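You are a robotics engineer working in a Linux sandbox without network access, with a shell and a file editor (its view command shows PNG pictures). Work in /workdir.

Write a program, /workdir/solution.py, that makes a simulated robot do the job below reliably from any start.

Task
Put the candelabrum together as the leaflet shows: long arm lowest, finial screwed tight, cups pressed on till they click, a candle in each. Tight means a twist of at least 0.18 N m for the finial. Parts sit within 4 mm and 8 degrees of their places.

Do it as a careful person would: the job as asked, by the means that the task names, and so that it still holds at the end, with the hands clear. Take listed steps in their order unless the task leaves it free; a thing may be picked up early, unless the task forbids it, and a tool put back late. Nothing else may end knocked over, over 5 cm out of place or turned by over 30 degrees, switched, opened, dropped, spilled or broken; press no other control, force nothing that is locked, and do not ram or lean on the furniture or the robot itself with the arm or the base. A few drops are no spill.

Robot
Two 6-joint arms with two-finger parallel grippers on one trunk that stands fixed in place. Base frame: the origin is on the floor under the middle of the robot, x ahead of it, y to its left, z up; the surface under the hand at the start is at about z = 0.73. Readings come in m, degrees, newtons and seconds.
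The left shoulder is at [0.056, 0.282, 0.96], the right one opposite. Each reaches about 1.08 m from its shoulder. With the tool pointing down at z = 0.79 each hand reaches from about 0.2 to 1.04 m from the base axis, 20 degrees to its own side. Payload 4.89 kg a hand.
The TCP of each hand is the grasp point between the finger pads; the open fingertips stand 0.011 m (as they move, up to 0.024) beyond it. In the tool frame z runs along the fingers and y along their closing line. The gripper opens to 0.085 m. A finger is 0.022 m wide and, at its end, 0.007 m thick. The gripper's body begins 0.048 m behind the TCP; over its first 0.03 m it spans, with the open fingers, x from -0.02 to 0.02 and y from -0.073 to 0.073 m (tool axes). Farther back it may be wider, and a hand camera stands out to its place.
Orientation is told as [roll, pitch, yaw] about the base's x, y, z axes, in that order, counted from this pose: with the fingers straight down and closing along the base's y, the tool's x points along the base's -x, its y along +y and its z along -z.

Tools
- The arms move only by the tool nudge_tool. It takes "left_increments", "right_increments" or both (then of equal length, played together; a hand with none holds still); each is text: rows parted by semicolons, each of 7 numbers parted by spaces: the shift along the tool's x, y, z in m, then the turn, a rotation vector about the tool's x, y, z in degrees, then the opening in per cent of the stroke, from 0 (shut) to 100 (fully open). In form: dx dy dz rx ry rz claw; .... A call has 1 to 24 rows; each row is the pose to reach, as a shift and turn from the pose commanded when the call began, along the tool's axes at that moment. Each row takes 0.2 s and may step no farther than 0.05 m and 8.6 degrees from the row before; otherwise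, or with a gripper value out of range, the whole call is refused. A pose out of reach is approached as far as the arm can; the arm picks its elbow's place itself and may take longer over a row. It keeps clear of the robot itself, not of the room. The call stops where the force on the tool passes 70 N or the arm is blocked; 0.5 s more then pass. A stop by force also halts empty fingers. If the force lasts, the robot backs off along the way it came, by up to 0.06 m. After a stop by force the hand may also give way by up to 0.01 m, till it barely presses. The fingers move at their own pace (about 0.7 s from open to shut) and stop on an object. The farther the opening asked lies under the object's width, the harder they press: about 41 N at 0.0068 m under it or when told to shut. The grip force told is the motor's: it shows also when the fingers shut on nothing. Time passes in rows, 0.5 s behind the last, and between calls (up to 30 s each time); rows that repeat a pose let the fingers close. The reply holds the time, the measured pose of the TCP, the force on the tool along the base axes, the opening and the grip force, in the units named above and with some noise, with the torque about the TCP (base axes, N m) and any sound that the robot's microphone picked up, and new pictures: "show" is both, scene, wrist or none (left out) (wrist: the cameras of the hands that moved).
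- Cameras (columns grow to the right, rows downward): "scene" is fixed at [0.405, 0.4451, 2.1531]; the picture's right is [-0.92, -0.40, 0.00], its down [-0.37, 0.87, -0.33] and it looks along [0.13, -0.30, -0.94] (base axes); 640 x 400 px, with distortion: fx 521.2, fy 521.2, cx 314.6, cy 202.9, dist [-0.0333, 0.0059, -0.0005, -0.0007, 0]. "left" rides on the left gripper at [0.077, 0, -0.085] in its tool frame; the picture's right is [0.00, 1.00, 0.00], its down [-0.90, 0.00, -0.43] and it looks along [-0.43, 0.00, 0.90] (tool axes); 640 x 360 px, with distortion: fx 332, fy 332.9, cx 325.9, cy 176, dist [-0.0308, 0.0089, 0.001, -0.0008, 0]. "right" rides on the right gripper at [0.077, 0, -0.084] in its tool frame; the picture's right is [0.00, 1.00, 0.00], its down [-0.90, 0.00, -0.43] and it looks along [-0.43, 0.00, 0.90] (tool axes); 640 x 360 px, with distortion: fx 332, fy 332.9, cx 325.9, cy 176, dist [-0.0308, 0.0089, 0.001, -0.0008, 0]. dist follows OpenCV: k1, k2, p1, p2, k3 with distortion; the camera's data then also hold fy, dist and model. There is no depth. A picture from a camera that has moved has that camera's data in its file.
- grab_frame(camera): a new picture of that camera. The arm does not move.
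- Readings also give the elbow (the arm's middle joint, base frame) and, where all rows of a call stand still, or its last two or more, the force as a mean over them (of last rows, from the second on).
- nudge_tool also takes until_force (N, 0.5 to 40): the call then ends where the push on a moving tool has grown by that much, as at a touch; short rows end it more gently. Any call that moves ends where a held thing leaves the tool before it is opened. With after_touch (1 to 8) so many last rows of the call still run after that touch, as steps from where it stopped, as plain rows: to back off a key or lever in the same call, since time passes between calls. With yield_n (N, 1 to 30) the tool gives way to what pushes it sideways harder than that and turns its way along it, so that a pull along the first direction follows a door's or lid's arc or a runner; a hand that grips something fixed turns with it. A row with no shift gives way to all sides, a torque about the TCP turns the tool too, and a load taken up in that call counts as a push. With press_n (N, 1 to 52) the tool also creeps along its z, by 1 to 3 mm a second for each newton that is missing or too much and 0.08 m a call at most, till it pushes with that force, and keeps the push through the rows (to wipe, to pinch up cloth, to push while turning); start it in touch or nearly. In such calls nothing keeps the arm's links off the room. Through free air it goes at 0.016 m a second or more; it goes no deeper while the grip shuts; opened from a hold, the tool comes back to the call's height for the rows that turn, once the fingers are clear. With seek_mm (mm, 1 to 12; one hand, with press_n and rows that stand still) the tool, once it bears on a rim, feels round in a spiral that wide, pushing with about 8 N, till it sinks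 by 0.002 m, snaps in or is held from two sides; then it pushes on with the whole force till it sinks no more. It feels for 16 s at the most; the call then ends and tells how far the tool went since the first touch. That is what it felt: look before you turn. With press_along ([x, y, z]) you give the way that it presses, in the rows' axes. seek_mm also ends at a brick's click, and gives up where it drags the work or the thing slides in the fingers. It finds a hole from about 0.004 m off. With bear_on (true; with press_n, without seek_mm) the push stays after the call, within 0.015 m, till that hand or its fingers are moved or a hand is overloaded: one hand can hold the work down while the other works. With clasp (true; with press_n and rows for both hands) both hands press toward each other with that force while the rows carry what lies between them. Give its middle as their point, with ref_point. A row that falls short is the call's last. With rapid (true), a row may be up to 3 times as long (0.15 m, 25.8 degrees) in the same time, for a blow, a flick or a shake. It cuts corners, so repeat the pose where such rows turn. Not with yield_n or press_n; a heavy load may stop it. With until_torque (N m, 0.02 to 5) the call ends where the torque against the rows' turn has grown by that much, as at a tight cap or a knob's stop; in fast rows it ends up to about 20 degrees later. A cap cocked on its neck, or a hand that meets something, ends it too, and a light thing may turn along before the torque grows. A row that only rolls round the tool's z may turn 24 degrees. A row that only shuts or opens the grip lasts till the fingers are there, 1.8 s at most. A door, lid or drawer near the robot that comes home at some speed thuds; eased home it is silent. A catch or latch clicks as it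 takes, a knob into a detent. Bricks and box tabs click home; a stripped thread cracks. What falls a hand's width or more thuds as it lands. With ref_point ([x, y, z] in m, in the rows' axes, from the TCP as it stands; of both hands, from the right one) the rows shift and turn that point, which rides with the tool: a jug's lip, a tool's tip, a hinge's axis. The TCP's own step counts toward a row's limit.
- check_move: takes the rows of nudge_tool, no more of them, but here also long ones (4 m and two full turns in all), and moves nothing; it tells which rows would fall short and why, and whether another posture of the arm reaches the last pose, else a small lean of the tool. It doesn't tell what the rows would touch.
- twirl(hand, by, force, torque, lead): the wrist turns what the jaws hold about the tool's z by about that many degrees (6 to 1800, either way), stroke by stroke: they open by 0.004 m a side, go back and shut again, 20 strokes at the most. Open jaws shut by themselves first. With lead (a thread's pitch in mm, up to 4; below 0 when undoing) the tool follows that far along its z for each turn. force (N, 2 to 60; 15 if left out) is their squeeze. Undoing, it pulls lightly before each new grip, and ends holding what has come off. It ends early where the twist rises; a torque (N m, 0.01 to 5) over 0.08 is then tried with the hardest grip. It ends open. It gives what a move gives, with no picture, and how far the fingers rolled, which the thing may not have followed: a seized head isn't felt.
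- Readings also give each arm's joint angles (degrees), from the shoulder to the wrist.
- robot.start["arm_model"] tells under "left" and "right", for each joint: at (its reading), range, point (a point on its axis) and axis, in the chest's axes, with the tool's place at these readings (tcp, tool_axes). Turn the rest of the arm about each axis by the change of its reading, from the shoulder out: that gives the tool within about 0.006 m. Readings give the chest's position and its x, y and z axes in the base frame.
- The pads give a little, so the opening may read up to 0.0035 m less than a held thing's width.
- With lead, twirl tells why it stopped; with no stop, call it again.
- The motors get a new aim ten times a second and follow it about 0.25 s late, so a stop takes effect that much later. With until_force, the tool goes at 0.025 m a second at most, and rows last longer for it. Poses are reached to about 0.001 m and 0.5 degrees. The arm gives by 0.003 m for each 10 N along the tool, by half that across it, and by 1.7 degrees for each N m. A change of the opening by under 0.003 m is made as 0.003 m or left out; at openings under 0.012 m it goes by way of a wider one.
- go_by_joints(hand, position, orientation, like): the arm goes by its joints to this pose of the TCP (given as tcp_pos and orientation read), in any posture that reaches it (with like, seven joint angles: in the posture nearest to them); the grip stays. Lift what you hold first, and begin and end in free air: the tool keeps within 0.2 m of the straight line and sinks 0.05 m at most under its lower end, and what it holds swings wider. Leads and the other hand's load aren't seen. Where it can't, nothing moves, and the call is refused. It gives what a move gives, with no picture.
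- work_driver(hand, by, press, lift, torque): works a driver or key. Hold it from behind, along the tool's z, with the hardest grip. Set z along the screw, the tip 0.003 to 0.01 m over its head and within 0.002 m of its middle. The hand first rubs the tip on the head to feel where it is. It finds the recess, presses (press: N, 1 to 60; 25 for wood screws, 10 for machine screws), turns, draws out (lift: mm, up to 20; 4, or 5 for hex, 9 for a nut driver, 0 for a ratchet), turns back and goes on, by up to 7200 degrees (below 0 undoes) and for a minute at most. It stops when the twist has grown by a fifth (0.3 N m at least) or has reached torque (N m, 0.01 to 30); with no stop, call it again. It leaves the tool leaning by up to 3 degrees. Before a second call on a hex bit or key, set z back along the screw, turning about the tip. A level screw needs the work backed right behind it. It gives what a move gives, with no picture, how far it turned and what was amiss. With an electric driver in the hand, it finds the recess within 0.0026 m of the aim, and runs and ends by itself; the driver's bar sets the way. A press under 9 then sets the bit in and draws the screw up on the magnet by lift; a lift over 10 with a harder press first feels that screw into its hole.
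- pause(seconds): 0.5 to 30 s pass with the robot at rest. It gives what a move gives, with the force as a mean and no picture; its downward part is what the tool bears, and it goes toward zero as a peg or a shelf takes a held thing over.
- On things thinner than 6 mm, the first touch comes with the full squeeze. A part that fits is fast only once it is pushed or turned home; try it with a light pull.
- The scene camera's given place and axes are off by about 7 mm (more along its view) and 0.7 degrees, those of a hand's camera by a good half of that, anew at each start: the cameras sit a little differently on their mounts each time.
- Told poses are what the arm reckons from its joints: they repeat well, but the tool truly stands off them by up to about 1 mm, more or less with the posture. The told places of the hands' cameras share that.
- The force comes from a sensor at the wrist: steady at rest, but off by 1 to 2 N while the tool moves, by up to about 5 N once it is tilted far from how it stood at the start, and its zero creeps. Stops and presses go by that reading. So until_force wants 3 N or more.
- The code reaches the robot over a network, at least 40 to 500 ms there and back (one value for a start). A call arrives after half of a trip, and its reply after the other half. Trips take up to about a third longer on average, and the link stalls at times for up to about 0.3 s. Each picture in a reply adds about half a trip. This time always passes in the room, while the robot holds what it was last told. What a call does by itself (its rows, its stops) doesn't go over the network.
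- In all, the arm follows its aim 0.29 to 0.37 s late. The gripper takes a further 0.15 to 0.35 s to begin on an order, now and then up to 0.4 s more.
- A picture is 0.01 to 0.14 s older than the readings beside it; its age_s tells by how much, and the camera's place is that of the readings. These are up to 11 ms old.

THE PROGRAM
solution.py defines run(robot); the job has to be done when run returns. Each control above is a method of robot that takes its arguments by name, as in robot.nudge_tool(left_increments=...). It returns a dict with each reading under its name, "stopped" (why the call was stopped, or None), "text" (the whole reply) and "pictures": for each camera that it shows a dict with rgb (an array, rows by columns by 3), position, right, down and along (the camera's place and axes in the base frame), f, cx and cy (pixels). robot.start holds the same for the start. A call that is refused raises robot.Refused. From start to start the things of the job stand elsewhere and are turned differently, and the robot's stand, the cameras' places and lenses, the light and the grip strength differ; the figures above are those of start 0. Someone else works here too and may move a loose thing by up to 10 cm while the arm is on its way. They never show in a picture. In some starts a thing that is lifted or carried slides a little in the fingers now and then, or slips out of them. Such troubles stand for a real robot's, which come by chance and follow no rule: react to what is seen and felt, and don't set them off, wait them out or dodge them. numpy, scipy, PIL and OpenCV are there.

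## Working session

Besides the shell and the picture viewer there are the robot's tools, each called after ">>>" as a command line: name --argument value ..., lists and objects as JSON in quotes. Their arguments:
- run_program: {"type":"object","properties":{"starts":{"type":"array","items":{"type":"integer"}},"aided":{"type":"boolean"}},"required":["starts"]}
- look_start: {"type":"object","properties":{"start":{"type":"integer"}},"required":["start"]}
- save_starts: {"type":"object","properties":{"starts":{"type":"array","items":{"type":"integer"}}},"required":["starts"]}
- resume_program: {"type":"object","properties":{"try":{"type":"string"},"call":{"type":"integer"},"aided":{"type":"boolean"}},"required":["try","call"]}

Start 0 reads:
clock: 0.0
left_tcp_pos: [0.5277, 0.2725, 1.0676]
left_orientation: [0.0, 0.0, 0.0]
left_force: [-0.1, -0.1, -0.2]
left_wrist_torque: [0.02, -0.01, 0.0]
left_grip_width: 0.0853
left_grip_force: 0.1
left_joint angles: [1.7, -1.7, 0.0, 102.8, 101.0, 90.0, 1.7]
left_elbow: [0.047, 0.4131, 1.385]
right_tcp_pos: [0.6177, -0.1955, 1.0241]
right_orientation: [0.0, 0.0, 0.0]
right_force: [-0.3, 0.2, 0.3]
right_wrist_torque: [-0.03, -0.04, -0.01]
right_grip_width: 0.0853
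right_grip_force: 0.1
right_joint angles: [9.0, 14.7, 0.0, 90.8, 105.6, 90.0, 9.0]
right_elbow: [0.166, -0.3959, 1.371]
chest position: [-0.0001, 0.0001, 0.96]
chest axes: [[1.0, 0.0, 0.0], [0.0, 1.0, 0.0], [0.0, 0.0, 1.0]]
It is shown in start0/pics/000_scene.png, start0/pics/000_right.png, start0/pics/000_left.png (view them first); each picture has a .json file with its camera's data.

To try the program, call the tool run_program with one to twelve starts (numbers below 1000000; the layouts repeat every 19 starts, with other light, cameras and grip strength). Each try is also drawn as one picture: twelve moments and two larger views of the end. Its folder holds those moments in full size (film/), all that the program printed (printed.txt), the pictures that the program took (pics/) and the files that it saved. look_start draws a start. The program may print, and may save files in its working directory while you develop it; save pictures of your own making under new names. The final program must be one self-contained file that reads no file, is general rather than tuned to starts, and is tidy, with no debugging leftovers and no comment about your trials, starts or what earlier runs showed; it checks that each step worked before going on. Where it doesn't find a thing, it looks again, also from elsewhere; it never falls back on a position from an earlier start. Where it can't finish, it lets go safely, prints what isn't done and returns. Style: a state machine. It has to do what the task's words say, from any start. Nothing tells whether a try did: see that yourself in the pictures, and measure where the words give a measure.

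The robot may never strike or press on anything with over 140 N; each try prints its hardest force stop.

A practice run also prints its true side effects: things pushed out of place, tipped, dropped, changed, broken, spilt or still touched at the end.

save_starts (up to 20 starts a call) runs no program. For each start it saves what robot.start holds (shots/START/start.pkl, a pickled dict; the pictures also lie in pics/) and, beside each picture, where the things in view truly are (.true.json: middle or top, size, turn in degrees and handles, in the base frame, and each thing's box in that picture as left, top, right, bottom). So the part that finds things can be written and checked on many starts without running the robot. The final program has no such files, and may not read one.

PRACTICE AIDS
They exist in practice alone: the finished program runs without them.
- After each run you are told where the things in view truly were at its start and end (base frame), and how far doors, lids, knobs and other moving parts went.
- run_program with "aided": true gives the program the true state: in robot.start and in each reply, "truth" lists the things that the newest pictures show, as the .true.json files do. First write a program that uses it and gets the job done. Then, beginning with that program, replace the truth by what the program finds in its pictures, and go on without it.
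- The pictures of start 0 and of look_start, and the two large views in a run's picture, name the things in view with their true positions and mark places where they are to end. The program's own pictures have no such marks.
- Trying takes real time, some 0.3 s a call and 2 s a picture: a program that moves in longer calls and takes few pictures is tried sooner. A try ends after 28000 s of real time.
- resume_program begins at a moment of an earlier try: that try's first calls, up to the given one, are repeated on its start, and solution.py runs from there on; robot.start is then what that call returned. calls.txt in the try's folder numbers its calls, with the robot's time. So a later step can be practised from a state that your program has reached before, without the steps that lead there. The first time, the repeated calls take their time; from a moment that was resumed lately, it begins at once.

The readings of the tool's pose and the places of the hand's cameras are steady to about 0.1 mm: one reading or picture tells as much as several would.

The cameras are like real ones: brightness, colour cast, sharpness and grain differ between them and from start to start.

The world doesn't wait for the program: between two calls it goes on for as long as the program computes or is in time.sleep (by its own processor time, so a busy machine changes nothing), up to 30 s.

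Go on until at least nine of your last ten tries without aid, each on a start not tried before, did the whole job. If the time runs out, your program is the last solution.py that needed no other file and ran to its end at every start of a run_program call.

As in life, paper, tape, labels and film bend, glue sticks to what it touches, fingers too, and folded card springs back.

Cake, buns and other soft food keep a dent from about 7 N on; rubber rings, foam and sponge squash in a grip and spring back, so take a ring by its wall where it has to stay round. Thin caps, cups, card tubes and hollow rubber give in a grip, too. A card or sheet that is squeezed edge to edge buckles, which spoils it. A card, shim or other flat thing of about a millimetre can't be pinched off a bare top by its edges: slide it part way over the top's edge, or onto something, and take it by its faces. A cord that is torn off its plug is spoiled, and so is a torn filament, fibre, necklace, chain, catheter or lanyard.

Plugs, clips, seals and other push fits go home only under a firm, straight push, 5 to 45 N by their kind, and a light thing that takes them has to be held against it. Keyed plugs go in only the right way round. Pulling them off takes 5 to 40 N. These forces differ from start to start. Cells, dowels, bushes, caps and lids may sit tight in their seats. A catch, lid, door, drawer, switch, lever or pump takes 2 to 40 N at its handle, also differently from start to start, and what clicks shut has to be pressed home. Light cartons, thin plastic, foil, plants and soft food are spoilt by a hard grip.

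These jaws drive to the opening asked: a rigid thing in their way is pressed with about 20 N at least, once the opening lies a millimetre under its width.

```bash
cd /workdir; ls -laR . | head -50; cat start0/pics/*.json; python3 -c "import numpy, scipy, cv2, PIL; print(numpy.__version__, scipy.__version__, cv2.__version__, PIL.__version__)"; nproc; free -g
```

```text
.:
total 16
drwxr-xr-x  4 agent agent 4096 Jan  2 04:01 .
drwxr-xr-x 22 root  root  4096 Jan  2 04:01 ..
drwxr-xr-x  2 agent agent 4096 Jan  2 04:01 pics
drwxr-xr-x  3 agent agent 4096 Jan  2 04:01 start0

./pics:
total 8
drwxr-xr-x 2 agent agent 4096 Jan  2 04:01 .
drwxr-xr-x 4 agent agent 4096 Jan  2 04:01 ..

./start0:
total 12
drwxr-xr-x 3 agent agent 4096 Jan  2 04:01 .
drwxr-xr-x 4 agent agent 4096 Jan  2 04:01 ..
drwxr-xr-x 2 agent agent 4096 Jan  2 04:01 pics

./start0/pics:
total 1008
drwxr-xr-x 2 agent agent   4096 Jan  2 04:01 .
drwxr-xr-x 3 agent agent   4096 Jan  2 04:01 ..
-rw-r--r-- 1 agent agent    274 Jan  1  1970 000_left.json
-rw-r--r-- 1 agent agent 327129 Jan  1  1970 000_left.png
-rw-r--r-- 1 agent agent    274 Jan  1  1970 000_right.json
-rw-r--r-- 1 agent agent 326371 Jan  1  1970 000_right.png
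-rw-r--r-- 1 agent agent    277 Jan  1  1970 000_scene.json
-rw-r--r-- 1 agent agent 352510 Jan  1  1970 000_scene.png
{"position": [0.4497, 0.2726, 1.153], "right": [0.0009, 1.0, -0.0012], "down": [0.9032, -0.0003, 0.4291], "along": [0.4291, -0.0014, -0.9032], "f": 332.0, "cx": 325.9, "cy": 176.0, "fy": 332.9, "dist": [-0.0308, 0.0089, 0.001, -0.0008, 0], "model": "radial", "age_s": 0.039}{"position": [0.5394, -0.1959, 1.1085], "right": [0.0009, 1.0, -0.0016], "down": [0.903, -0.0001, 0.4298], "along": [0.4298, -0.0018, -0.903], "f": 332.0, "cx": 325.9, "cy": 176.0, "fy": 332.9, "dist": [-0.0308, 0.0089, 0.001, -0.0008, 0], "model": "radial", "age_s": 0.034}{"position": [0.405, 0.4451, 2.1531], "right": [-0.9182, -0.3961, 0.0], "down": [-0.3741, 0.8671, -0.3289], "along": [0.1303, -0.302, -0.9444], "f": 521.2, "cx": 314.6, "cy": 202.9, "fy": 521.2, "dist": [-0.0333, 0.0059, -0.0005, -0.0007, 0], "model": "radial", "age_s": 0.097}2.3.5 1.16.1 4.12.0 12.3.0
2
               total        used        free      shared  buff/cache   available
Mem:               3           0           3           0           0           3
Swap:              0           0           0
```

View /workdir/start0/pics/000_scene.png

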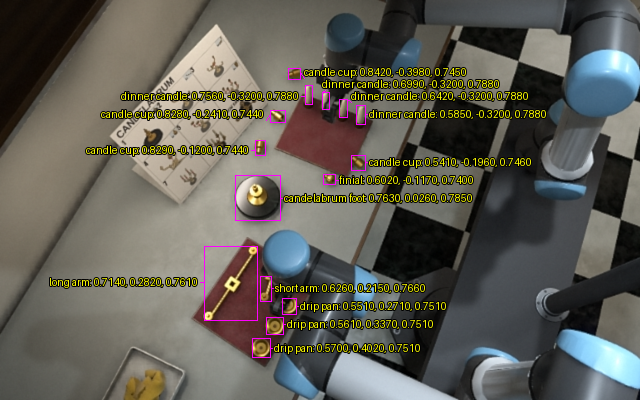

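View /workdir/start0/pics/000_right.png

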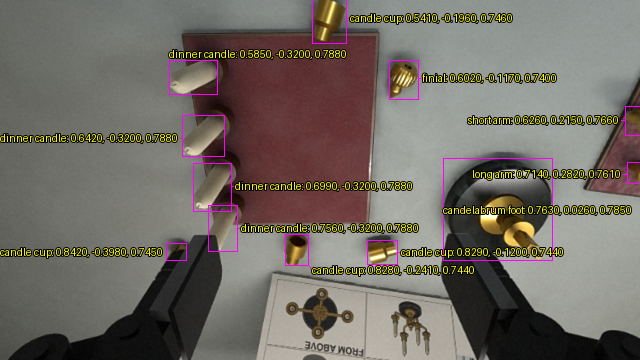

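View /workdir/start0/pics/000_left.png

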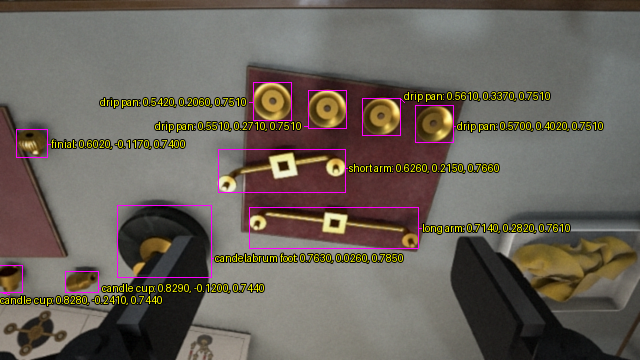

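>>> save_starts --starts '[0,1,2,3,4,5,6,7,8,9,10,11,12,13,14,15,16,17,18]'

```text
shots/0: start.pkl, pics/000_scene.true.json, pics/000_right.true.json, pics/000_left.true.json
shots/1: start.pkl, pics/000_scene.true.json, pics/000_right.true.json, pics/000_left.true.json
shots/2: start.pkl, pics/000_scene.true.json, pics/000_right.true.json, pics/000_left.true.json
shots/3: start.pkl, pics/000_scene.true.json, pics/000_right.true.json, pics/000_left.true.json
shots/4: start.pkl, pics/000_scene.true.json, pics/000_right.true.json, pics/000_left.true.json
shots/5: start.pkl, pics/000_scene.true.json, pics/000_right.true.json, pics/000_left.true.json
shots/6: start.pkl, pics/000_scene.true.json, pics/000_right.true.json, pics/000_left.true.json
shots/7: start.pkl, pics/000_scene.true.json, pics/000_right.true.json, pics/000_left.true.json
shots/8: start.pkl, pics/000_scene.true.json, pics/000_right.true.json, pics/000_left.true.json
shots/9: start.pkl, pics/000_scene.true.json, pics/000_right.true.json, pics/000_left.true.json
shots/10: start.pkl, pics/000_scene.true.json, pics/000_right.true.json, pics/000_left.true.json
shots/11: start.pkl, pics/000_scene.true.json, pics/000_right.true.json, pics/000_left.true.json
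shots/12: start.pkl, pics/000_scene.true.json, pics/000_right.true.json, pics/000_left.true.json
shots/13: start.pkl, pics/000_scene.true.json, pics/000_right.true.json, pics/000_left.true.json
shots/14: start.pkl, pics/000_scene.true.json, pics/000_right.true.json, pics/000_left.true.json
shots/15: start.pkl, pics/000_scene.true.json, pics/000_right.true.json, pics/000_left.true.json
shots/16: start.pkl, pics/000_scene.true.json, pics/000_right.true.json, pics/000_left.true.json
shots/17: start.pkl, pics/000_scene.true.json, pics/000_right.true.json, pics/000_left.true.json
shots/18: start.pkl, pics/000_scene.true.json, pics/000_right.true.json, pics/000_left.true.json
```

```bash
cd /workdir; ls shots/0 shots/0/pics; cat shots/0/pics/000_scene.true.json; echo; python3 -c "
import pickle
d=pickle.load(open('shots/0/start.pkl','rb'))
for k,v in d.items():
    if k=='pictures':
        for c,p in v.items(): print(c,{a:(b if a!='rgb' else b.shape) for a,b in p.items()})
    else: print(k,':',v)
"
```

```text
shots/0:
pics
start.pkl

shots/0/pics:
000_left.json
000_left.png
000_left.true.json
000_right.json
000_right.png
000_right.true.json
000_scene.json
000_scene.png
000_scene.true.json
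{"time_s": 0.0, "things": [{"name": "candelabrum foot", "centre": [0.763, 0.026, 0.785], "size": [0.132, 0.132, 0.11], "yaw": -24.0, "tilt": 0, "foot_top_z": [0.73, 0.84], "box": [235, 175, 280, 220]}, {"name": "long arm", "centre": [0.714, 0.282, 0.761], "size": [0.232, 0.032, 0.046], "yaw": -98.0, "tilt": 0, "foot_top_z": [0.738, 0.784], "box": [204, 246, 257, 320]}, {"name": "short arm", "centre": [0.626, 0.215, 0.766], "size": [0.158, 0.032, 0.056], "yaw": 100.0, "tilt": 0, "foot_top_z": [0.738, 0.794], "box": [260, 276, 271, 301]}, {"name": "drip pan", "centre": [0.57, 0.402, 0.751], "size": [0.045, 0.045, 0.007], "yaw": -98.0, "tilt": 0, "foot_top_z": [0.748, 0.755], "box": [252, 338, 270, 357]}, {"name": "dinner candle", "centre": [0.585, -0.32, 0.788], "size": [0.021, 0.02, 0.1], "yaw": -90.0, "tilt": 0, "foot_top_z": [0.738, 0.838], "box": [356, 105, 365, 124]}, {"name": "drip pan", "centre": [0.561, 0.337, 0.751], "size": [0.045, 0.045, 0.007], "yaw": -98.0, "tilt": 0, "foot_top_z": [0.748, 0.755], "box": [266, 317, 283, 334]}, {"name": "dinner candle", "centre": [0.642, -0.32, 0.788], "size": [0.021, 0.02, 0.1], "yaw": -90.0, "tilt": 0, "foot_top_z": [0.738, 0.838], "box": [339, 99, 347, 117]}, {"name": "drip pan", "centre": [0.551, 0.271, 0.751], "size": [0.045, 0.045, 0.007], "yaw": -98.0, "tilt": 0, "foot_top_z": [0.748, 0.755], "box": [282, 298, 296, 314]}, {"name": "dinner candle", "centre": [0.699, -0.32, 0.788], "size": [0.021, 0.02, 0.1], "yaw": -90.0, "tilt": 0, "foot_top_z": [0.738, 0.838], "box": [322, 92, 329, 109]}, {"name": "drip pan", "centre": [0.542, 0.206, 0.751], "size": [0.045, 0.045, 0.007], "yaw": -98.0, "tilt": 0, "foot_top_z": [0.748, 0.755]}, {"name": "dinner candle", "centre": [0.756, -0.32, 0.788], "size": [0.021, 0.02, 0.1], "yaw":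 -90.0, "tilt": 0, "foot_top_z": [0.738, 0.838], "box": [305, 85, 312, 104]}, {"name": "finial", "centre": [0.602, -0.117, 0.74], "size": [0.028, 0.027, 0.041], "yaw": -161.0, "tilt": 113, "foot_top_z": [0.716, 0.764], "box": [323, 174, 335, 184]}, {"name": "candle cup", "centre": [0.541, -0.196, 0.746], "size": [0.029, 0.028, 0.036], "yaw": -109.0, "tilt": 96, "foot_top_z": [0.73, 0.762], "box": [351, 155, 365, 170]}, {"name": "candle cup", "centre": [0.842, -0.398, 0.745], "size": [0.029, 0.028, 0.036], "yaw": -48.0, "tilt": 90, "foot_top_z": [0.728, 0.761], "box": [288, 68, 300, 79]}, {"name": "candle cup", "centre": [0.828, -0.241, 0.744], "size": [0.029, 0.028, 0.036], "yaw": -106.0, "tilt": 90, "foot_top_z": [0.73, 0.758], "box": [270, 110, 285, 122]}, {"name": "candle cup", "centre": [0.829, -0.12, 0.744], "size": [0.029, 0.028, 0.036], "yaw": 18.0, "tilt": 90, "foot_top_z": [0.73, 0.758], "box": [255, 140, 265, 155]}]}
stopped : None
text : clock: 0.0
left_tcp_pos: [0.5277, 0.2725, 1.0676]
left_orientation: [0.0, 0.0, 0.0]
left_force: [-0.1, -0.1, -0.2]
left_wrist_torque: [0.02, -0.01, 0.0]
left_grip_width: 0.0853
left_grip_force: 0.1
left_joint angles: [1.7, -1.7, 0.0, 102.8, 101.0, 90.0, 1.7]
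left_elbow: [0.047, 0.4131, 1.385]
right_tcp_pos: [0.6177, -0.1955, 1.0241]
right_orientation: [0.0, 0.0, 0.0]
right_force: [-0.3, 0.2, 0.3]
right_wrist_torque: [-0.03, -0.04, -0.01]
right_grip_width: 0.0853
right_grip_force: 0.1
right_joint angles: [9.0, 14.7, 0.0, 90.8, 105.6, 90.0, 9.0]
right_elbow: [0.166, -0.3959, 1.371]
chest position: [-0.0001, 0.0001, 0.96]
chest axes: [[1.0, 0.0, 0.0], [0.0, 1.0, 0.0], [0.0, 0.0, 1.0]]
clock : 0.0
left_tcp_pos : [0.5277, 0.2725, 1.0676]
left_orientation : [0.0, 0.0, 0.0]
left_force : [-0.1, -0.1, -0.2]
left_wrist_torque : [0.02, -0.01, 0.0]
left_grip_width : 0.0853
left_grip_force : 0.1
left_joint angles : [1.7, -1.7, 0.0, 102.8, 101.0, 90.0, 1.7]
left_elbow : [0.047, 0.4131, 1.385]
right_tcp_pos : [0.6177, -0.1955, 1.0241]
right_orientation : [0.0, 0.0, 0.0]
right_force : [-0.3, 0.2, 0.3]
right_wrist_torque : [-0.03, -0.04, -0.01]
right_grip_width : 0.0853
right_grip_force : 0.1
right_joint angles : [9.0, 14.7, 0.0, 90.8, 105.6, 90.0, 9.0]
right_elbow : [0.166, -0.3959, 1.371]
chest position : [-0.0001, 0.0001, 0.96]
chest axes : [[1.0, 0.0, 0.0], [0.0, 1.0, 0.0], [0.0, 0.0, 1.0]]
scene {'position': array([0.405 , 0.4451, 2.1531]), 'right': array([-0.9182, -0.3961,  0.    ]), 'down': array([-0.3741,  0.8671, -0.3289]), 'along': array([ 0.1303, -0.302 , -0.9444]), 'f': 521.2, 'cx': 314.6, 'cy': 202.9, 'fy': 521.2, 'dist': array([-0.0333,  0.0059, -0.0005, -0.0007,  0.    ]), 'model': 'radial', 'age_s': 0.097, 'rgb': (400, 640, 3)}
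right {'position': array([ 0.5394, -0.1959,  1.1085]), 'right': array([ 9.0e-04,  1.0e+00, -1.6e-03]), 'down': array([ 9.030e-01, -1.000e-04,  4.298e-01]), 'along': array([ 0.4298, -0.0018, -0.903 ]), 'f': 332.0, 'cx': 325.9, 'cy': 176.0, 'fy': 332.9, 'dist': array([-0.0308,  0.0089,  0.001 , -0.0008,  0.    ]), 'model': 'radial', 'age_s': 0.034, 'rgb': (360, 640, 3)}
left {'position': array([0.4497, 0.2726, 1.153 ]), 'right': array([ 9.0e-04,  1.0e+00, -1.2e-03]), 'down': array([ 9.032e-01, -3.000e-04,  4.291e-01]), 'along': array([ 0.4291, -0.0014, -0.9032]), 'f': 332.0, 'cx': 325.9, 'cy': 176.0, 'fy': 332.9, 'dist': array([-0.0308,  0.0089,  0.001 , -0.0008,  0.    ]), 'model': 'radial', 'age_s': 0.039, 'rgb': (360, 640, 3)}
arm_model : {'left': {'at': [1.67, -1.74, 0.01, 102.79, 101.04, 90.0, 1.67], 'range': [[-170.0, 170.0], [-95.0, 112.0], [0.0, 0.0], [2.0, 164.0], [-66.0, 273.0], [-170.0, 170.0], [-175.0, 175.0]], 'point': [[0.06, 0.42, 0.0], [0.056, 0.2821, 0.0], [0.056, 0.2821, 0.0], [0.0469, 0.4134, 0.4248], [0.4315, 0.4022, 0.3497], [0.4278, 0.2752, 0.3497], [0.5277, 0.2723, 0.2497]], 'axis': [[0.0, 0.0, -1.0], [0.0291, 0.9996, 0.0], [0.0, 0.0, 0.0], [0.0291, 0.9996, 0.0], [-0.0291, -0.9996, 0.0], [0.9996, -0.0291, -0.0001], [0.0001, 0.0001, 1.0]], 'slides': [False, False, False, False, False, False, False], 'tcp': [0.5277, 0.2723, 0.1076], 'tool_axes': [[-1.0, -0.0001, 0.0001], [-0.0001, 1.0, -0.0001], [-0.0001, -0.0001, -1.0]]}, 'right': {'at': [9.05, 14.75, 0.0, 90.8, 105.58, 90.02, 9.05], 'range': [[-170.0, 170.0], [-95.0, 112.0], [0.0, 0.0], [2.0, 164.0], [-66.0, 273.0], [-170.0, 170.0], [-175.0, 175.0]], 'point': [[0.06, -0.42, 0.0], [0.0383, -0.2837, 0.0], [0.0383, -0.2837, 0.0], [0.1658, -0.3961, 0.411], [0.5387, -0.3367, 0.3059], [0.5187, -0.2113, 0.3059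], [0.6175, -0.1956, 0.2059]], 'axis': [[0.0, 0.0, 1.0], [-0.1572, 0.9876, 0.0], [0.0, 0.0, 0.0], [-0.1572, 0.9876, 0.0], [0.1572, -0.9876, 0.0], [-0.9876, -0.1572, -0.0005], [0.0005, -0.0003, -1.0]], 'slides': [False, False, False, False, False, False, False], 'tcp': [0.6176, -0.1956, 0.0639], 'tool_axes': [[-1.0, 0.0001, -0.0005], [0.0001, 1.0, -0.0003], [0.0005, -0.0003, -1.0]]}}
```

>>> look_start --start 1

```text
clock: 0.0
left_tcp_pos: [0.6573, 0.1693, 1.0427]
left_orientation: [0.0, 0.1, 0.0]
left_force: [0.1, 0.3, 0.2]
left_wrist_torque: [-0.05, 0.01, 0.0]
left_grip_width: 0.0853
left_grip_force: 0.0
left_joint angles: [10.8, 20.5, 0.0, 80.2, 100.6, 89.9, 10.8]
left_elbow: [0.205, 0.3849, 1.3581]
right_tcp_pos: [0.5941, -0.3097, 1.0445]
right_orientation: [0.0, -0.1, 0.0]
right_force: [0.2, -0.1, -0.2]
right_wrist_torque: [0.01, 0.02, 0.0]
right_grip_width: 0.0853
right_grip_force: 0.1
right_joint angles: [-2.6, 6.5, 0.0, 97.6, 104.2, 90.0, -2.6]
right_elbow: [0.108, -0.4149, 1.3822]
chest position: [0.0001, 0.0002, 0.9602]
chest axes: [[1.0, 0.0, 0.0], [0.0, 1.0, 0.0], [0.0, 0.0, 1.0]]
pictures: runs/002_start1/pics/000_scene.png, runs/002_start1/pics/000_right.png, runs/002_start1/pics/000_left.png
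```

```bash
cd /workdir; cat > mont.py <<'E'
import sys
from PIL import Image
def mont(files,out,cols=2,scale=1.0):
    ims=[Image.open(f).convert('RGB') for f in files]
    w=int(max(i.width for i in ims)*scale);h=int(max(i.height for i in ims)*scale)
    rows=(len(ims)+cols-1)//cols
    M=Image.new('RGB',(w*cols,h*rows))
    for k,i in enumerate(ims):
        M.paste(i.resize((int(i.width*scale),int(i.height*scale)),Image.LANCZOS),((k%cols)*w,(k//cols)*h))
    M.save(out)
if __name__=='__main__':
    mont(sys.argv[4:],sys.argv[1],int(sys.argv[2]),float(sys.argv[3]))
E
mkdir -p v; python3 mont.py v/a.png 3 1 shots/{0,1,2,3,4,5,6,7,8}/pics/000_scene.png; python3 mont.py v/b.png 3 1 shots/{9,10,11,12,13,14,15,16,17}/pics/000_scene.png
```

```text
(no output)
```

View /workdir/v/a.png

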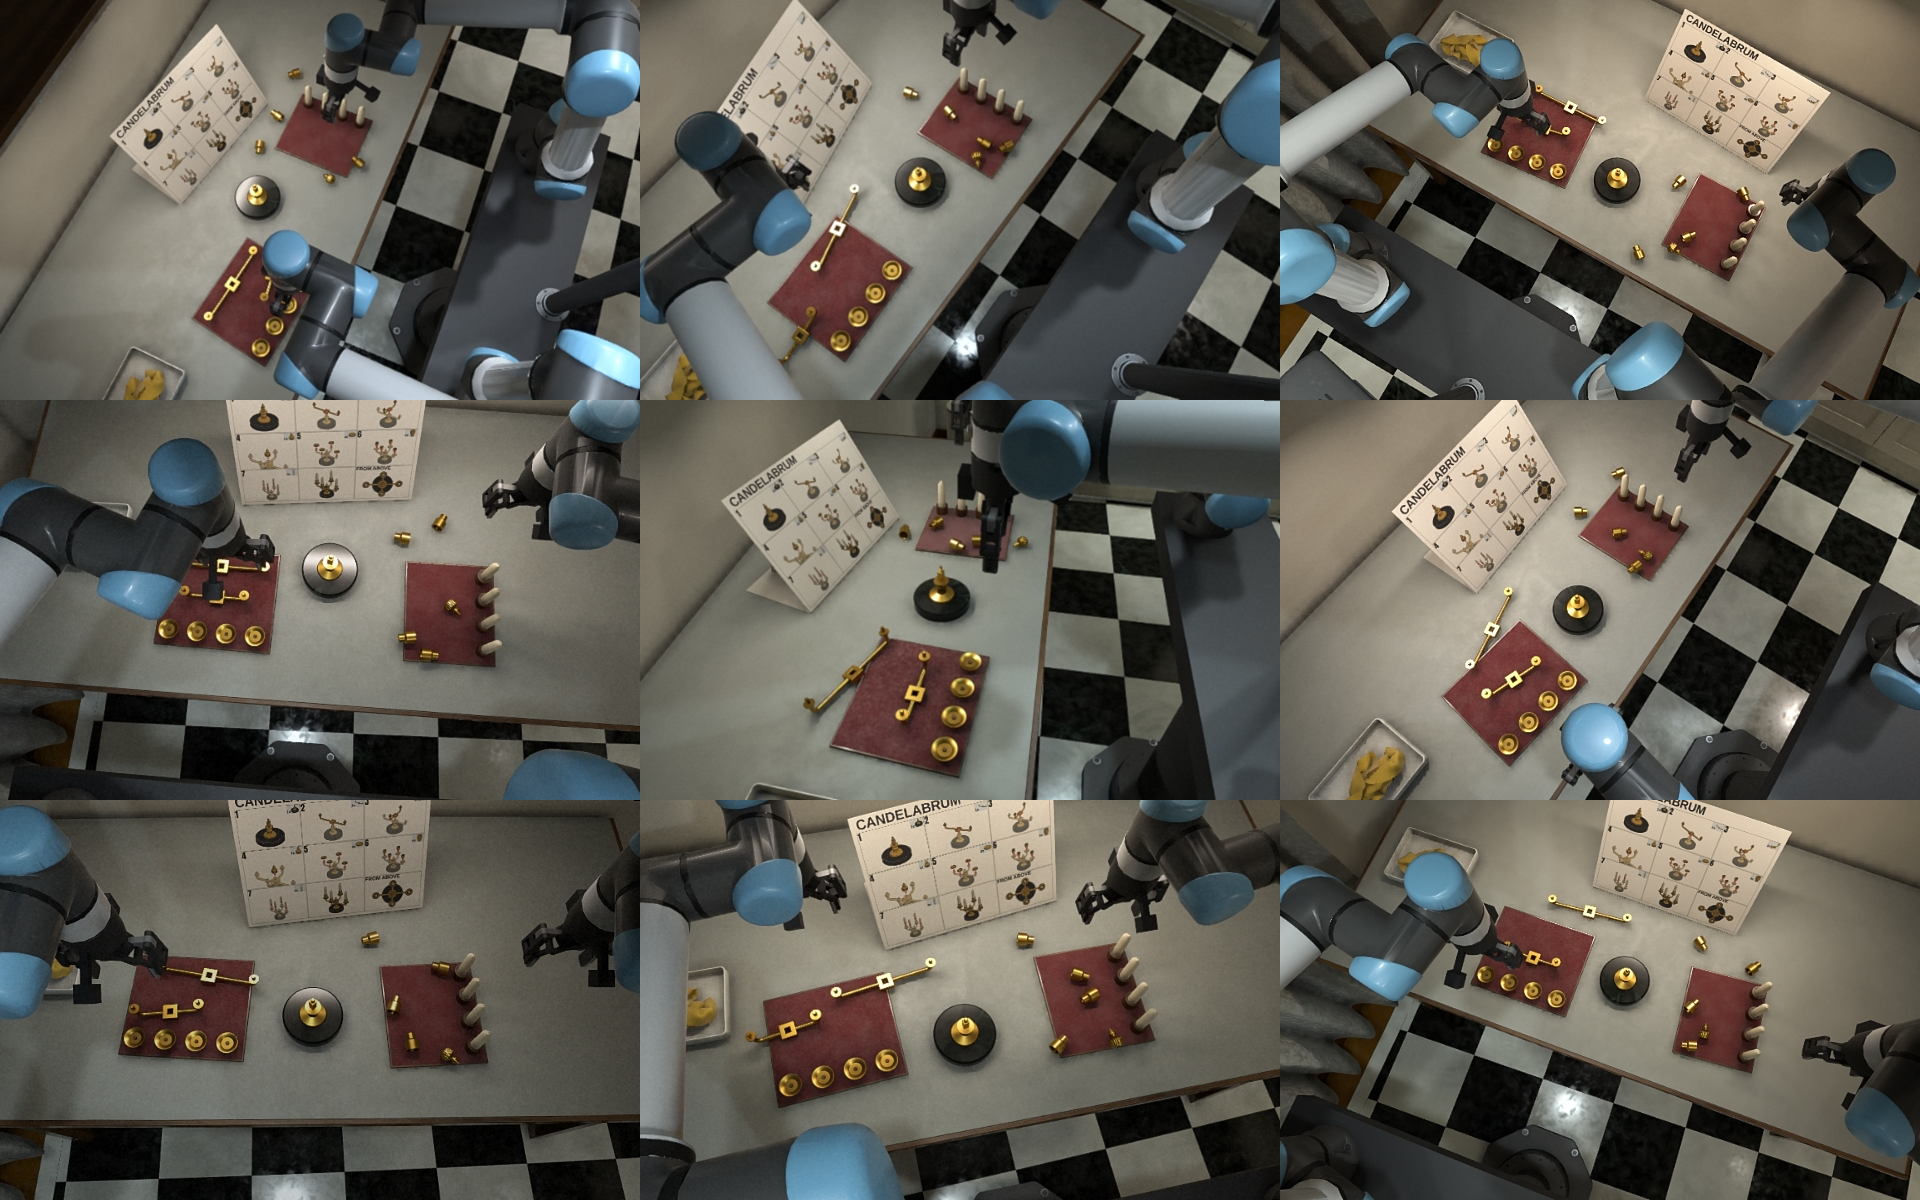

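View /workdir/v/b.png

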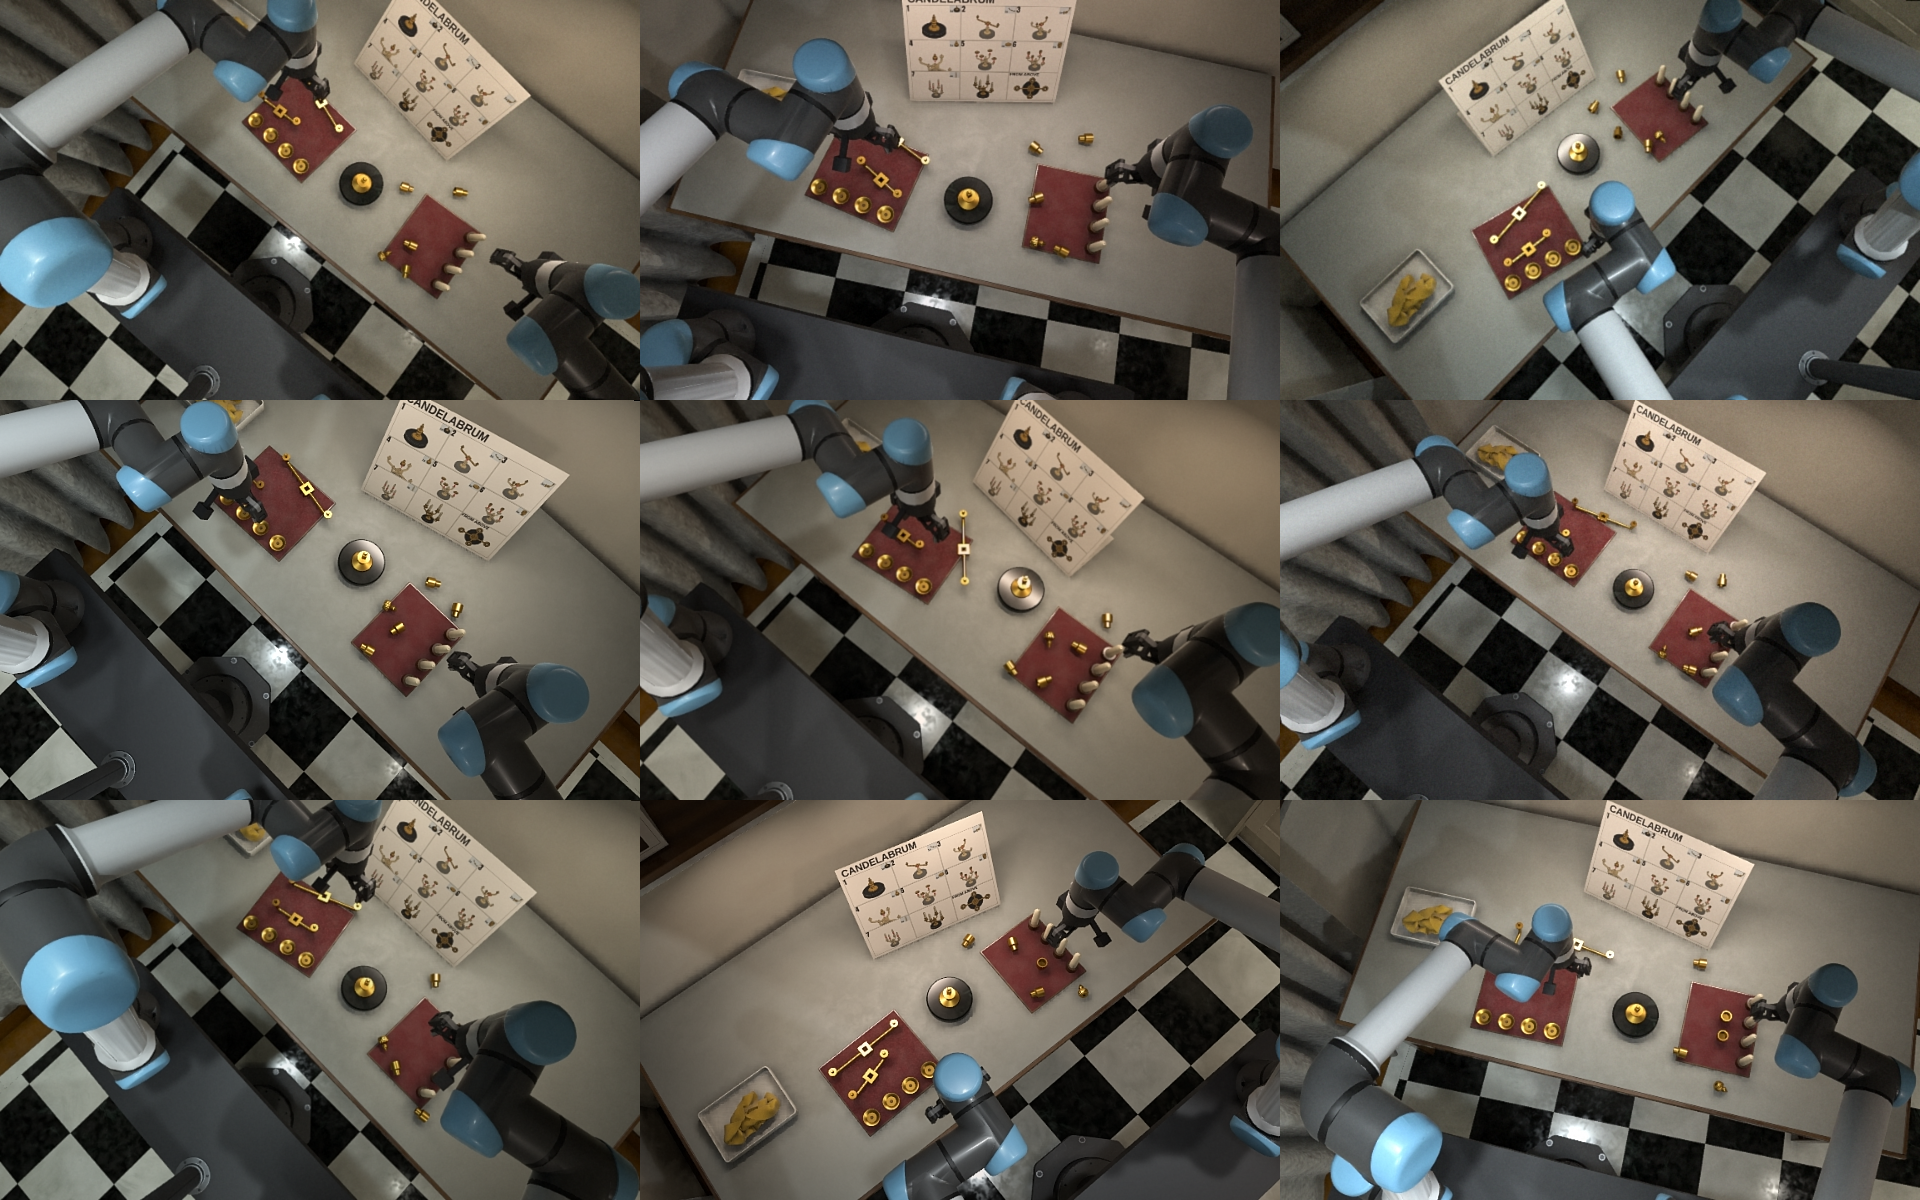

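```bash
cd /workdir; python3 -c "
import json
for s in range(19):
    T={}
    for c in ['scene','left','right']:
        for t in json.load(open(f'shots/{s}/pics/000_{c}.true.json'))['things']:
            T[(t['name'],tuple(t['centre']))]=t
    print('--',s)
    pans=[k[1] for k in T if k[0]=='drip pan']; cand=[k[1] for k in T if k[0]=='dinner candle']
    print('  pans',len(pans),sorted(pans)[0],sorted(pans)[-1],' cand',len(cand),sorted(cand)[0],sorted(cand)[-1])
    for k in sorted(T):
        t=T[k]
        if t['name'] in('drip pan','dinner candle'):continue
        print('  ',t['name'][:12],t['centre'],t['size'] if s<3 else '',t['yaw'],t['tilt'],{a:b for a,b in t.items() if a not in('name','centre','size','yaw','tilt','box','foot_top_z')} or '')
"
```

```text
-- 0
  pans 4 (0.542, 0.206, 0.751) (0.57, 0.402, 0.751)  cand 4 (0.585, -0.32, 0.788) (0.756, -0.32, 0.788)
   candelabrum  [0.763, 0.026, 0.785] [0.132, 0.132, 0.11] -24.0 0 
   candle cup [0.541, -0.196, 0.746] [0.029, 0.028, 0.036] -109.0 96 
   candle cup [0.828, -0.241, 0.744] [0.029, 0.028, 0.036] -106.0 90 
   candle cup [0.829, -0.12, 0.744] [0.029, 0.028, 0.036] 18.0 90 
   candle cup [0.842, -0.398, 0.745] [0.029, 0.028, 0.036] -48.0 90 
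   finial [0.602, -0.117, 0.74] [0.028, 0.027, 0.041] -161.0 113 
   long arm [0.714, 0.282, 0.761] [0.232, 0.032, 0.046] -98.0 0 
   short arm [0.626, 0.215, 0.766] [0.158, 0.032, 0.056] 100.0 0 
-- 1
  pans 4 (0.476, 0.331, 0.751) (0.484, 0.134, 0.751)  cand 4 (0.475, -0.385, 0.788) (0.646, -0.375, 0.788)
   candelabrum  [0.571, -0.087, 0.785] [0.132, 0.132, 0.11] -16.0 0 
   candle cup [0.451, -0.296, 0.752] [0.029, 0.028, 0.036] -24.0 90 
   candle cup [0.503, -0.272, 0.752] [0.029, 0.028, 0.036] -86.0 90 
   candle cup [0.625, -0.289, 0.752] [0.029, 0.028, 0.036] 76.0 90 
   candle cup [0.752, -0.276, 0.744] [0.029, 0.028, 0.036] 106.0 90 
   finial [0.489, -0.222, 0.751] [0.028, 0.027, 0.041] -137.0 90 
   long arm [0.658, 0.134, 0.761] [0.232, 0.032, 0.046] -75.0 0 
   short arm [0.558, 0.383, 0.765] [0.158, 0.032, 0.056] 95.0 9 
-- 2
  pans 4 (0.519, 0.308, 0.751) (0.538, 0.111, 0.751)  cand 4 (0.535, -0.42, 0.788) (0.706, -0.42, 0.788)
   candelabrum  [0.599, -0.046, 0.785] [0.132, 0.132, 0.11] -173.0 0 
   candle cup [0.447, -0.196, 0.745] [0.029, 0.028, 0.036] 141.0 90 
   candle cup [0.552, -0.296, 0.752] [0.029, 0.028, 0.036] -127.0 90 
   candle cup [0.679, -0.201, 0.744] [0.029, 0.028, 0.036] 74.0 90 
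   candle cup [0.736, -0.378, 0.752] [0.029, 0.028, 0.036] 141.0 90 
   finial [0.502, -0.282, 0.751] [0.028, 0.027, 0.041] -8.0 90 
   long arm [0.726, 0.18, 0.761] [0.232, 0.032, 0.046] 91.0 0 
   short arm [0.632, 0.212, 0.766] [0.158, 0.032, 0.056] -78.0 0 
-- 3
  pans 4 (0.479, 0.097, 0.751) (0.482, 0.295, 0.751)  cand 4 (0.485, -0.42, 0.788) (0.656, -0.42, 0.788)
   candelabrum  [0.65, -0.061, 0.785]  -105.0 0 
   candle cup [0.465, -0.295, 0.752]  178.0 90 
   candle cup [0.501, -0.244, 0.752]  9.0 90 
   candle cup [0.745, -0.228, 0.744]  -7.0 90 
   candle cup [0.792, -0.321, 0.744]  -119.0 90 
   finial [0.577, -0.35, 0.751]  -43.0 90 
   long arm [0.64, 0.194, 0.761]  -91.0 0 
   short arm [0.565, 0.195, 0.766]  -91.0 0 
-- 4
  pans 4 (0.579, 0.115, 0.751) (0.588, 0.312, 0.751)  cand 4 (0.585, -0.42, 0.788) (0.756, -0.42, 0.788)
   candelabrum  [0.677, -0.063, 0.785]  -22.0 0 
   candle cup [0.627, -0.287, 0.752]  100.0 90 
   candle cup [0.677, -0.256, 0.752]  67.0 90 
   candle cup [0.757, -0.341, 0.752]  -29.0 90 
   candle cup [0.834, -0.302, 0.744]  -174.0 90 
   finial [0.522, -0.308, 0.743]  138.0 90 
   long arm [0.807, 0.182, 0.757]  66.0 16 
   short arm [0.668, 0.21, 0.766]  -93.0 0 
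-- 5
  pans 4 (0.667, 0.105, 0.751) (0.69, 0.302, 0.751)  cand 4 (0.685, -0.42, 0.788) (0.856, -0.42, 0.788)
   candelabrum  [0.756, -0.06, 0.785]  117.0 0 
   candle cup [0.702, -0.241, 0.752]  -15.0 90 
   candle cup [0.795, -0.308, 0.752]  136.0 90 
   candle cup [0.913, -0.477, 0.744]  166.0 72 
   candle cup [0.925, -0.304, 0.744]  126.0 90 
   finial [0.701, -0.293, 0.751]  92.0 90 
   long arm [0.905, 0.111, 0.754]  -76.0 3 
   short arm [0.775, 0.178, 0.766]  70.0 0 
-- 6
  pans 4 (0.598, 0.143, 0.751) (0.611, 0.341, 0.751)  cand 4 (0.588, -0.38, 0.788) (0.759, -0.373, 0.788)
   candelabrum  [0.66, -0.038, 0.785]  132.0 0 
   candle cup [0.597, -0.247, 0.752]  -85.0 90 
   candle cup [0.682, -0.217, 0.752]  -109.0 90 
   candle cup [0.772, -0.325, 0.752]  -16.0 90 
   candle cup [0.851, -0.172, 0.744]  16.0 90 
   finial [0.563, -0.328, 0.751]  -43.0 90 
   long arm [0.757, 0.193, 0.761]  79.0 0 
   short arm [0.671, 0.272, 0.766]  -86.0 0 
-- 7
  pans 4 (0.491, 0.462, 0.751) (0.507, 0.265, 0.751)  cand 4 (0.485, -0.27, 0.788) (0.656, -0.27, 0.788)
   candelabrum  [0.535, 0.098, 0.785]  99.0 0 
   candle cup [0.476, -0.091, 0.752]  -145.0 90 
   candle cup [0.567, -0.181, 0.752]  20.0 90 
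   candle cup [0.62, -0.176, 0.752]  151.0 90 
   candle cup [0.731, -0.081, 0.744]  163.0 90 
   finial [0.469, -0.208, 0.751]  100.0 90 
   long arm [0.684, 0.245, 0.761]  99.0 0 
   short arm [0.609, 0.461, 0.766]  100.0 0 
-- 8
  pans 4 (0.602, 0.201, 0.751) (0.604, 0.069, 0.751)  cand 4 (0.631, -0.432, 0.788) (0.801, -0.417, 0.788)
   candelabrum  [0.714, -0.079, 0.785]  -29.0 0 
   candle cup [0.608, -0.288, 0.752]  16.0 90 
   candle cup [0.709, -0.267, 0.752]  -118.0 90 
   candle cup [0.869, -0.392, 0.744]  -123.0 90 
   candle cup [0.885, -0.24, 0.744]  140.0 90 
   finial [0.658, -0.316, 0.751]  95.0 90 
   long arm [0.869, 0.076, 0.753]  95.0 0 
   short arm [0.688, 0.169, 0.766]  -89.0 0 
-- 9
  pans 4 (0.551, 0.181, 0.751) (0.574, 0.378, 0.751)  cand 4 (0.532, -0.35, 0.788) (0.702, -0.343, 0.788)
   candelabrum  [0.624, 0.008, 0.785]  81.0 0 
   candle cup [0.504, -0.255, 0.752]  119.0 90 
   candle cup [0.573, -0.215, 0.752]  16.0 90 
   candle cup [0.702, -0.106, 0.744]  -159.0 90 
   candle cup [0.793, -0.24, 0.744]  -151.0 90 
   finial [0.503, -0.178, 0.751]  63.0 90 
   long arm [0.745, 0.261, 0.761]  -110.0 0 
   short arm [0.643, 0.341, 0.766]  91.0 0 
-- 10
  pans 4 (0.453, 0.131, 0.751) (0.487, 0.326, 0.751)  cand 4 (0.485, -0.42, 0.788) (0.656, -0.42, 0.788)
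   candelabrum  [0.541, -0.075, 0.785]  -138.0 0 
   candle cup [0.46, -0.339, 0.752]  -15.0 90 
   candle cup [0.584, -0.251, 0.752]  31.0 90 
   candle cup [0.729, -0.229, 0.744]  152.0 90 
   candle cup [0.789, -0.359, 0.745]  15.0 90 
   finial [0.468, -0.279, 0.751]  1.0 90 
   long arm [0.663, 0.156, 0.761]  65.0 0 
   short arm [0.543, 0.168, 0.766]  60.0 0 
-- 11
  pans 4 (0.613, 0.218, 0.751) (0.661, 0.41, 0.751)  cand 4 (0.625, -0.339, 0.788) (0.795, -0.358, 0.788)
   candelabrum  [0.806, 0.001, 0.785]  110.0 0 
   candle cup [0.667, -0.164, 0.752]  42.0 90 
   candle cup [0.768, -0.137, 0.744]  31.0 74 
   candle cup [0.883, -0.147, 0.744]  -165.0 90 
   candle cup [0.895, -0.283, 0.744]  166.0 72 
   finial [0.66, -0.215, 0.751]  -101.0 90 
   long arm [0.797, 0.258, 0.761]  -84.0 0 
   short arm [0.699, 0.311, 0.766]  -97.0 0 
-- 12
  pans 4 (0.597, 0.345, 0.751) (0.604, 0.147, 0.751)  cand 4 (0.585, -0.37, 0.788) (0.756, -0.37, 0.788)
   candelabrum  [0.731, -0.057, 0.785]  117.0 0 
   candle cup [0.567, -0.233, 0.752]  14.0 90 
   candle cup [0.662, -0.254, 0.752]  76.0 90 
   candle cup [0.818, -0.338, 0.745]  -64.0 90 
   candle cup [0.83, -0.24, 0.744]  -148.0 90 
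   finial [0.695, -0.201, 0.751]  20.0 90 
   long arm [0.777, 0.205, 0.761]  79.0 0 
   short arm [0.688, 0.363, 0.766]  -93.0 0 
-- 13
  pans 4 (0.523, 0.283, 0.751) (0.543, 0.086, 0.751)  cand 4 (0.535, -0.42, 0.788) (0.706, -0.42, 0.788)
   candelabrum  [0.709, -0.129, 0.785]  122.0 0 
   candle cup [0.513, -0.241, 0.752]  163.0 90 
   candle cup [0.54, -0.327, 0.752]  -121.0 90 
   candle cup [0.672, -0.347, 0.752]  9.0 90 
   candle cup [0.784, -0.37, 0.744]  122.0 90 
   finial [0.639, -0.275, 0.751]  -57.0 90 
   long arm [0.703, 0.07, 0.761]  40.0 0 
   short arm [0.627, 0.236, 0.766]  -91.0 0 
-- 14
  pans 4 (0.698, 0.086, 0.751) (0.698, 0.284, 0.751)  cand 4 (0.678, -0.431, 0.788) (0.849, -0.431, 0.788)
   candelabrum  [0.768, -0.108, 0.785]  -118.0 0 
   candle cup [0.658, -0.384, 0.752]  17.0 90 
   candle cup [0.767, -0.34, 0.752]  -127.0 90 
   candle cup [0.916, -0.231, 0.744]  3.0 90 
   candle cup [0.962, -0.322, 0.744]  -64.0 90 
   finial [0.657, -0.293, 0.751]  102.0 90 
   long arm [0.92, 0.119, 0.757]  -75.0 15 
   short arm [0.785, 0.239, 0.766]  89.0 0 
-- 15
  pans 4 (0.476, 0.415, 0.751) (0.514, 0.221, 0.751)  cand 4 (0.485, -0.27, 0.788) (0.656, -0.27, 0.788)
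   candelabrum  [0.576, 0.047, 0.785]  -158.0 0 
   candle cup [0.441, -0.307, 0.744]  8.0 90 
   candle cup [0.479, -0.172, 0.752]  147.0 90 
   candle cup [0.685, -0.226, 0.752]  -9.0 90 
   candle cup [0.742, -0.081, 0.744]  133.0 90 
   finial [0.504, -0.103, 0.751]  -29.0 90 
   long arm [0.691, 0.328, 0.761]  112.0 0 
   short arm [0.578, 0.334, 0.766]  -79.0 0 
-- 16
  pans 4 (0.638, 0.436, 0.751) (0.646, 0.238, 0.751)  cand 4 (0.635, -0.27, 0.788) (0.806, -0.27, 0.788)
   candelabrum  [0.775, 0.071, 0.785]  42.0 0 
   candle cup [0.635, -0.135, 0.752]  -19.0 90 
   candle cup [0.692, -0.2, 0.756]  0.0 0 
   candle cup [0.791, -0.178, 0.752]  67.0 90 
   candle cup [0.885, -0.081, 0.744]  17.0 90 
   finial [0.564, -0.248, 0.74]  -119.0 113 
   long arm [0.802, 0.344, 0.761]  -88.0 0 
   short arm [0.732, 0.375, 0.766]  -73.0 0 
-- 17
  pans 4 (0.494, 0.313, 0.751) (0.499, 0.115, 0.751)  cand 4 (0.535, -0.42, 0.788) (0.706, -0.42, 0.788)
   candelabrum  [0.601, -0.103, 0.785]  55.0 0 
   candle cup [0.524, -0.245, 0.752]  -2.0 90 
   candle cup [0.592, -0.35, 0.756]  0.0 0 
   candle cup [0.649, -0.35, 0.756]  0.0 0 
   candle cup [0.796, -0.253, 0.744]  5.0 90 
   finial [0.454, -0.378, 0.74]  165.0 113 
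   long arm [0.771, 0.111, 0.753]  -99.0 0 
   short arm [0.71, 0.291, 0.765]  -5.0 10 
-- 18
  pans 4 (0.511, 0.117, 0.751) (0.561, 0.308, 0.751)  cand 4 (0.535, -0.42, 0.788) (0.706, -0.42, 0.788)
   candelabrum  [0.689, -0.104, 0.785]  38.0 0 
   candle cup [0.511, -0.324, 0.752]  -32.0 90 
   candle cup [0.578, -0.188, 0.745]  -126.0 90 
   candle cup [0.781, -0.266, 0.744]  15.0 90 
   candle cup [0.785, -0.343, 0.744]  -7.0 90 
   finial [0.607, -0.254, 0.751]  -83.0 90 
   long arm [0.69, 0.172, 0.761]  -105.0 0 
   short arm [0.61, 0.117, 0.766]  -95.0 0 
```

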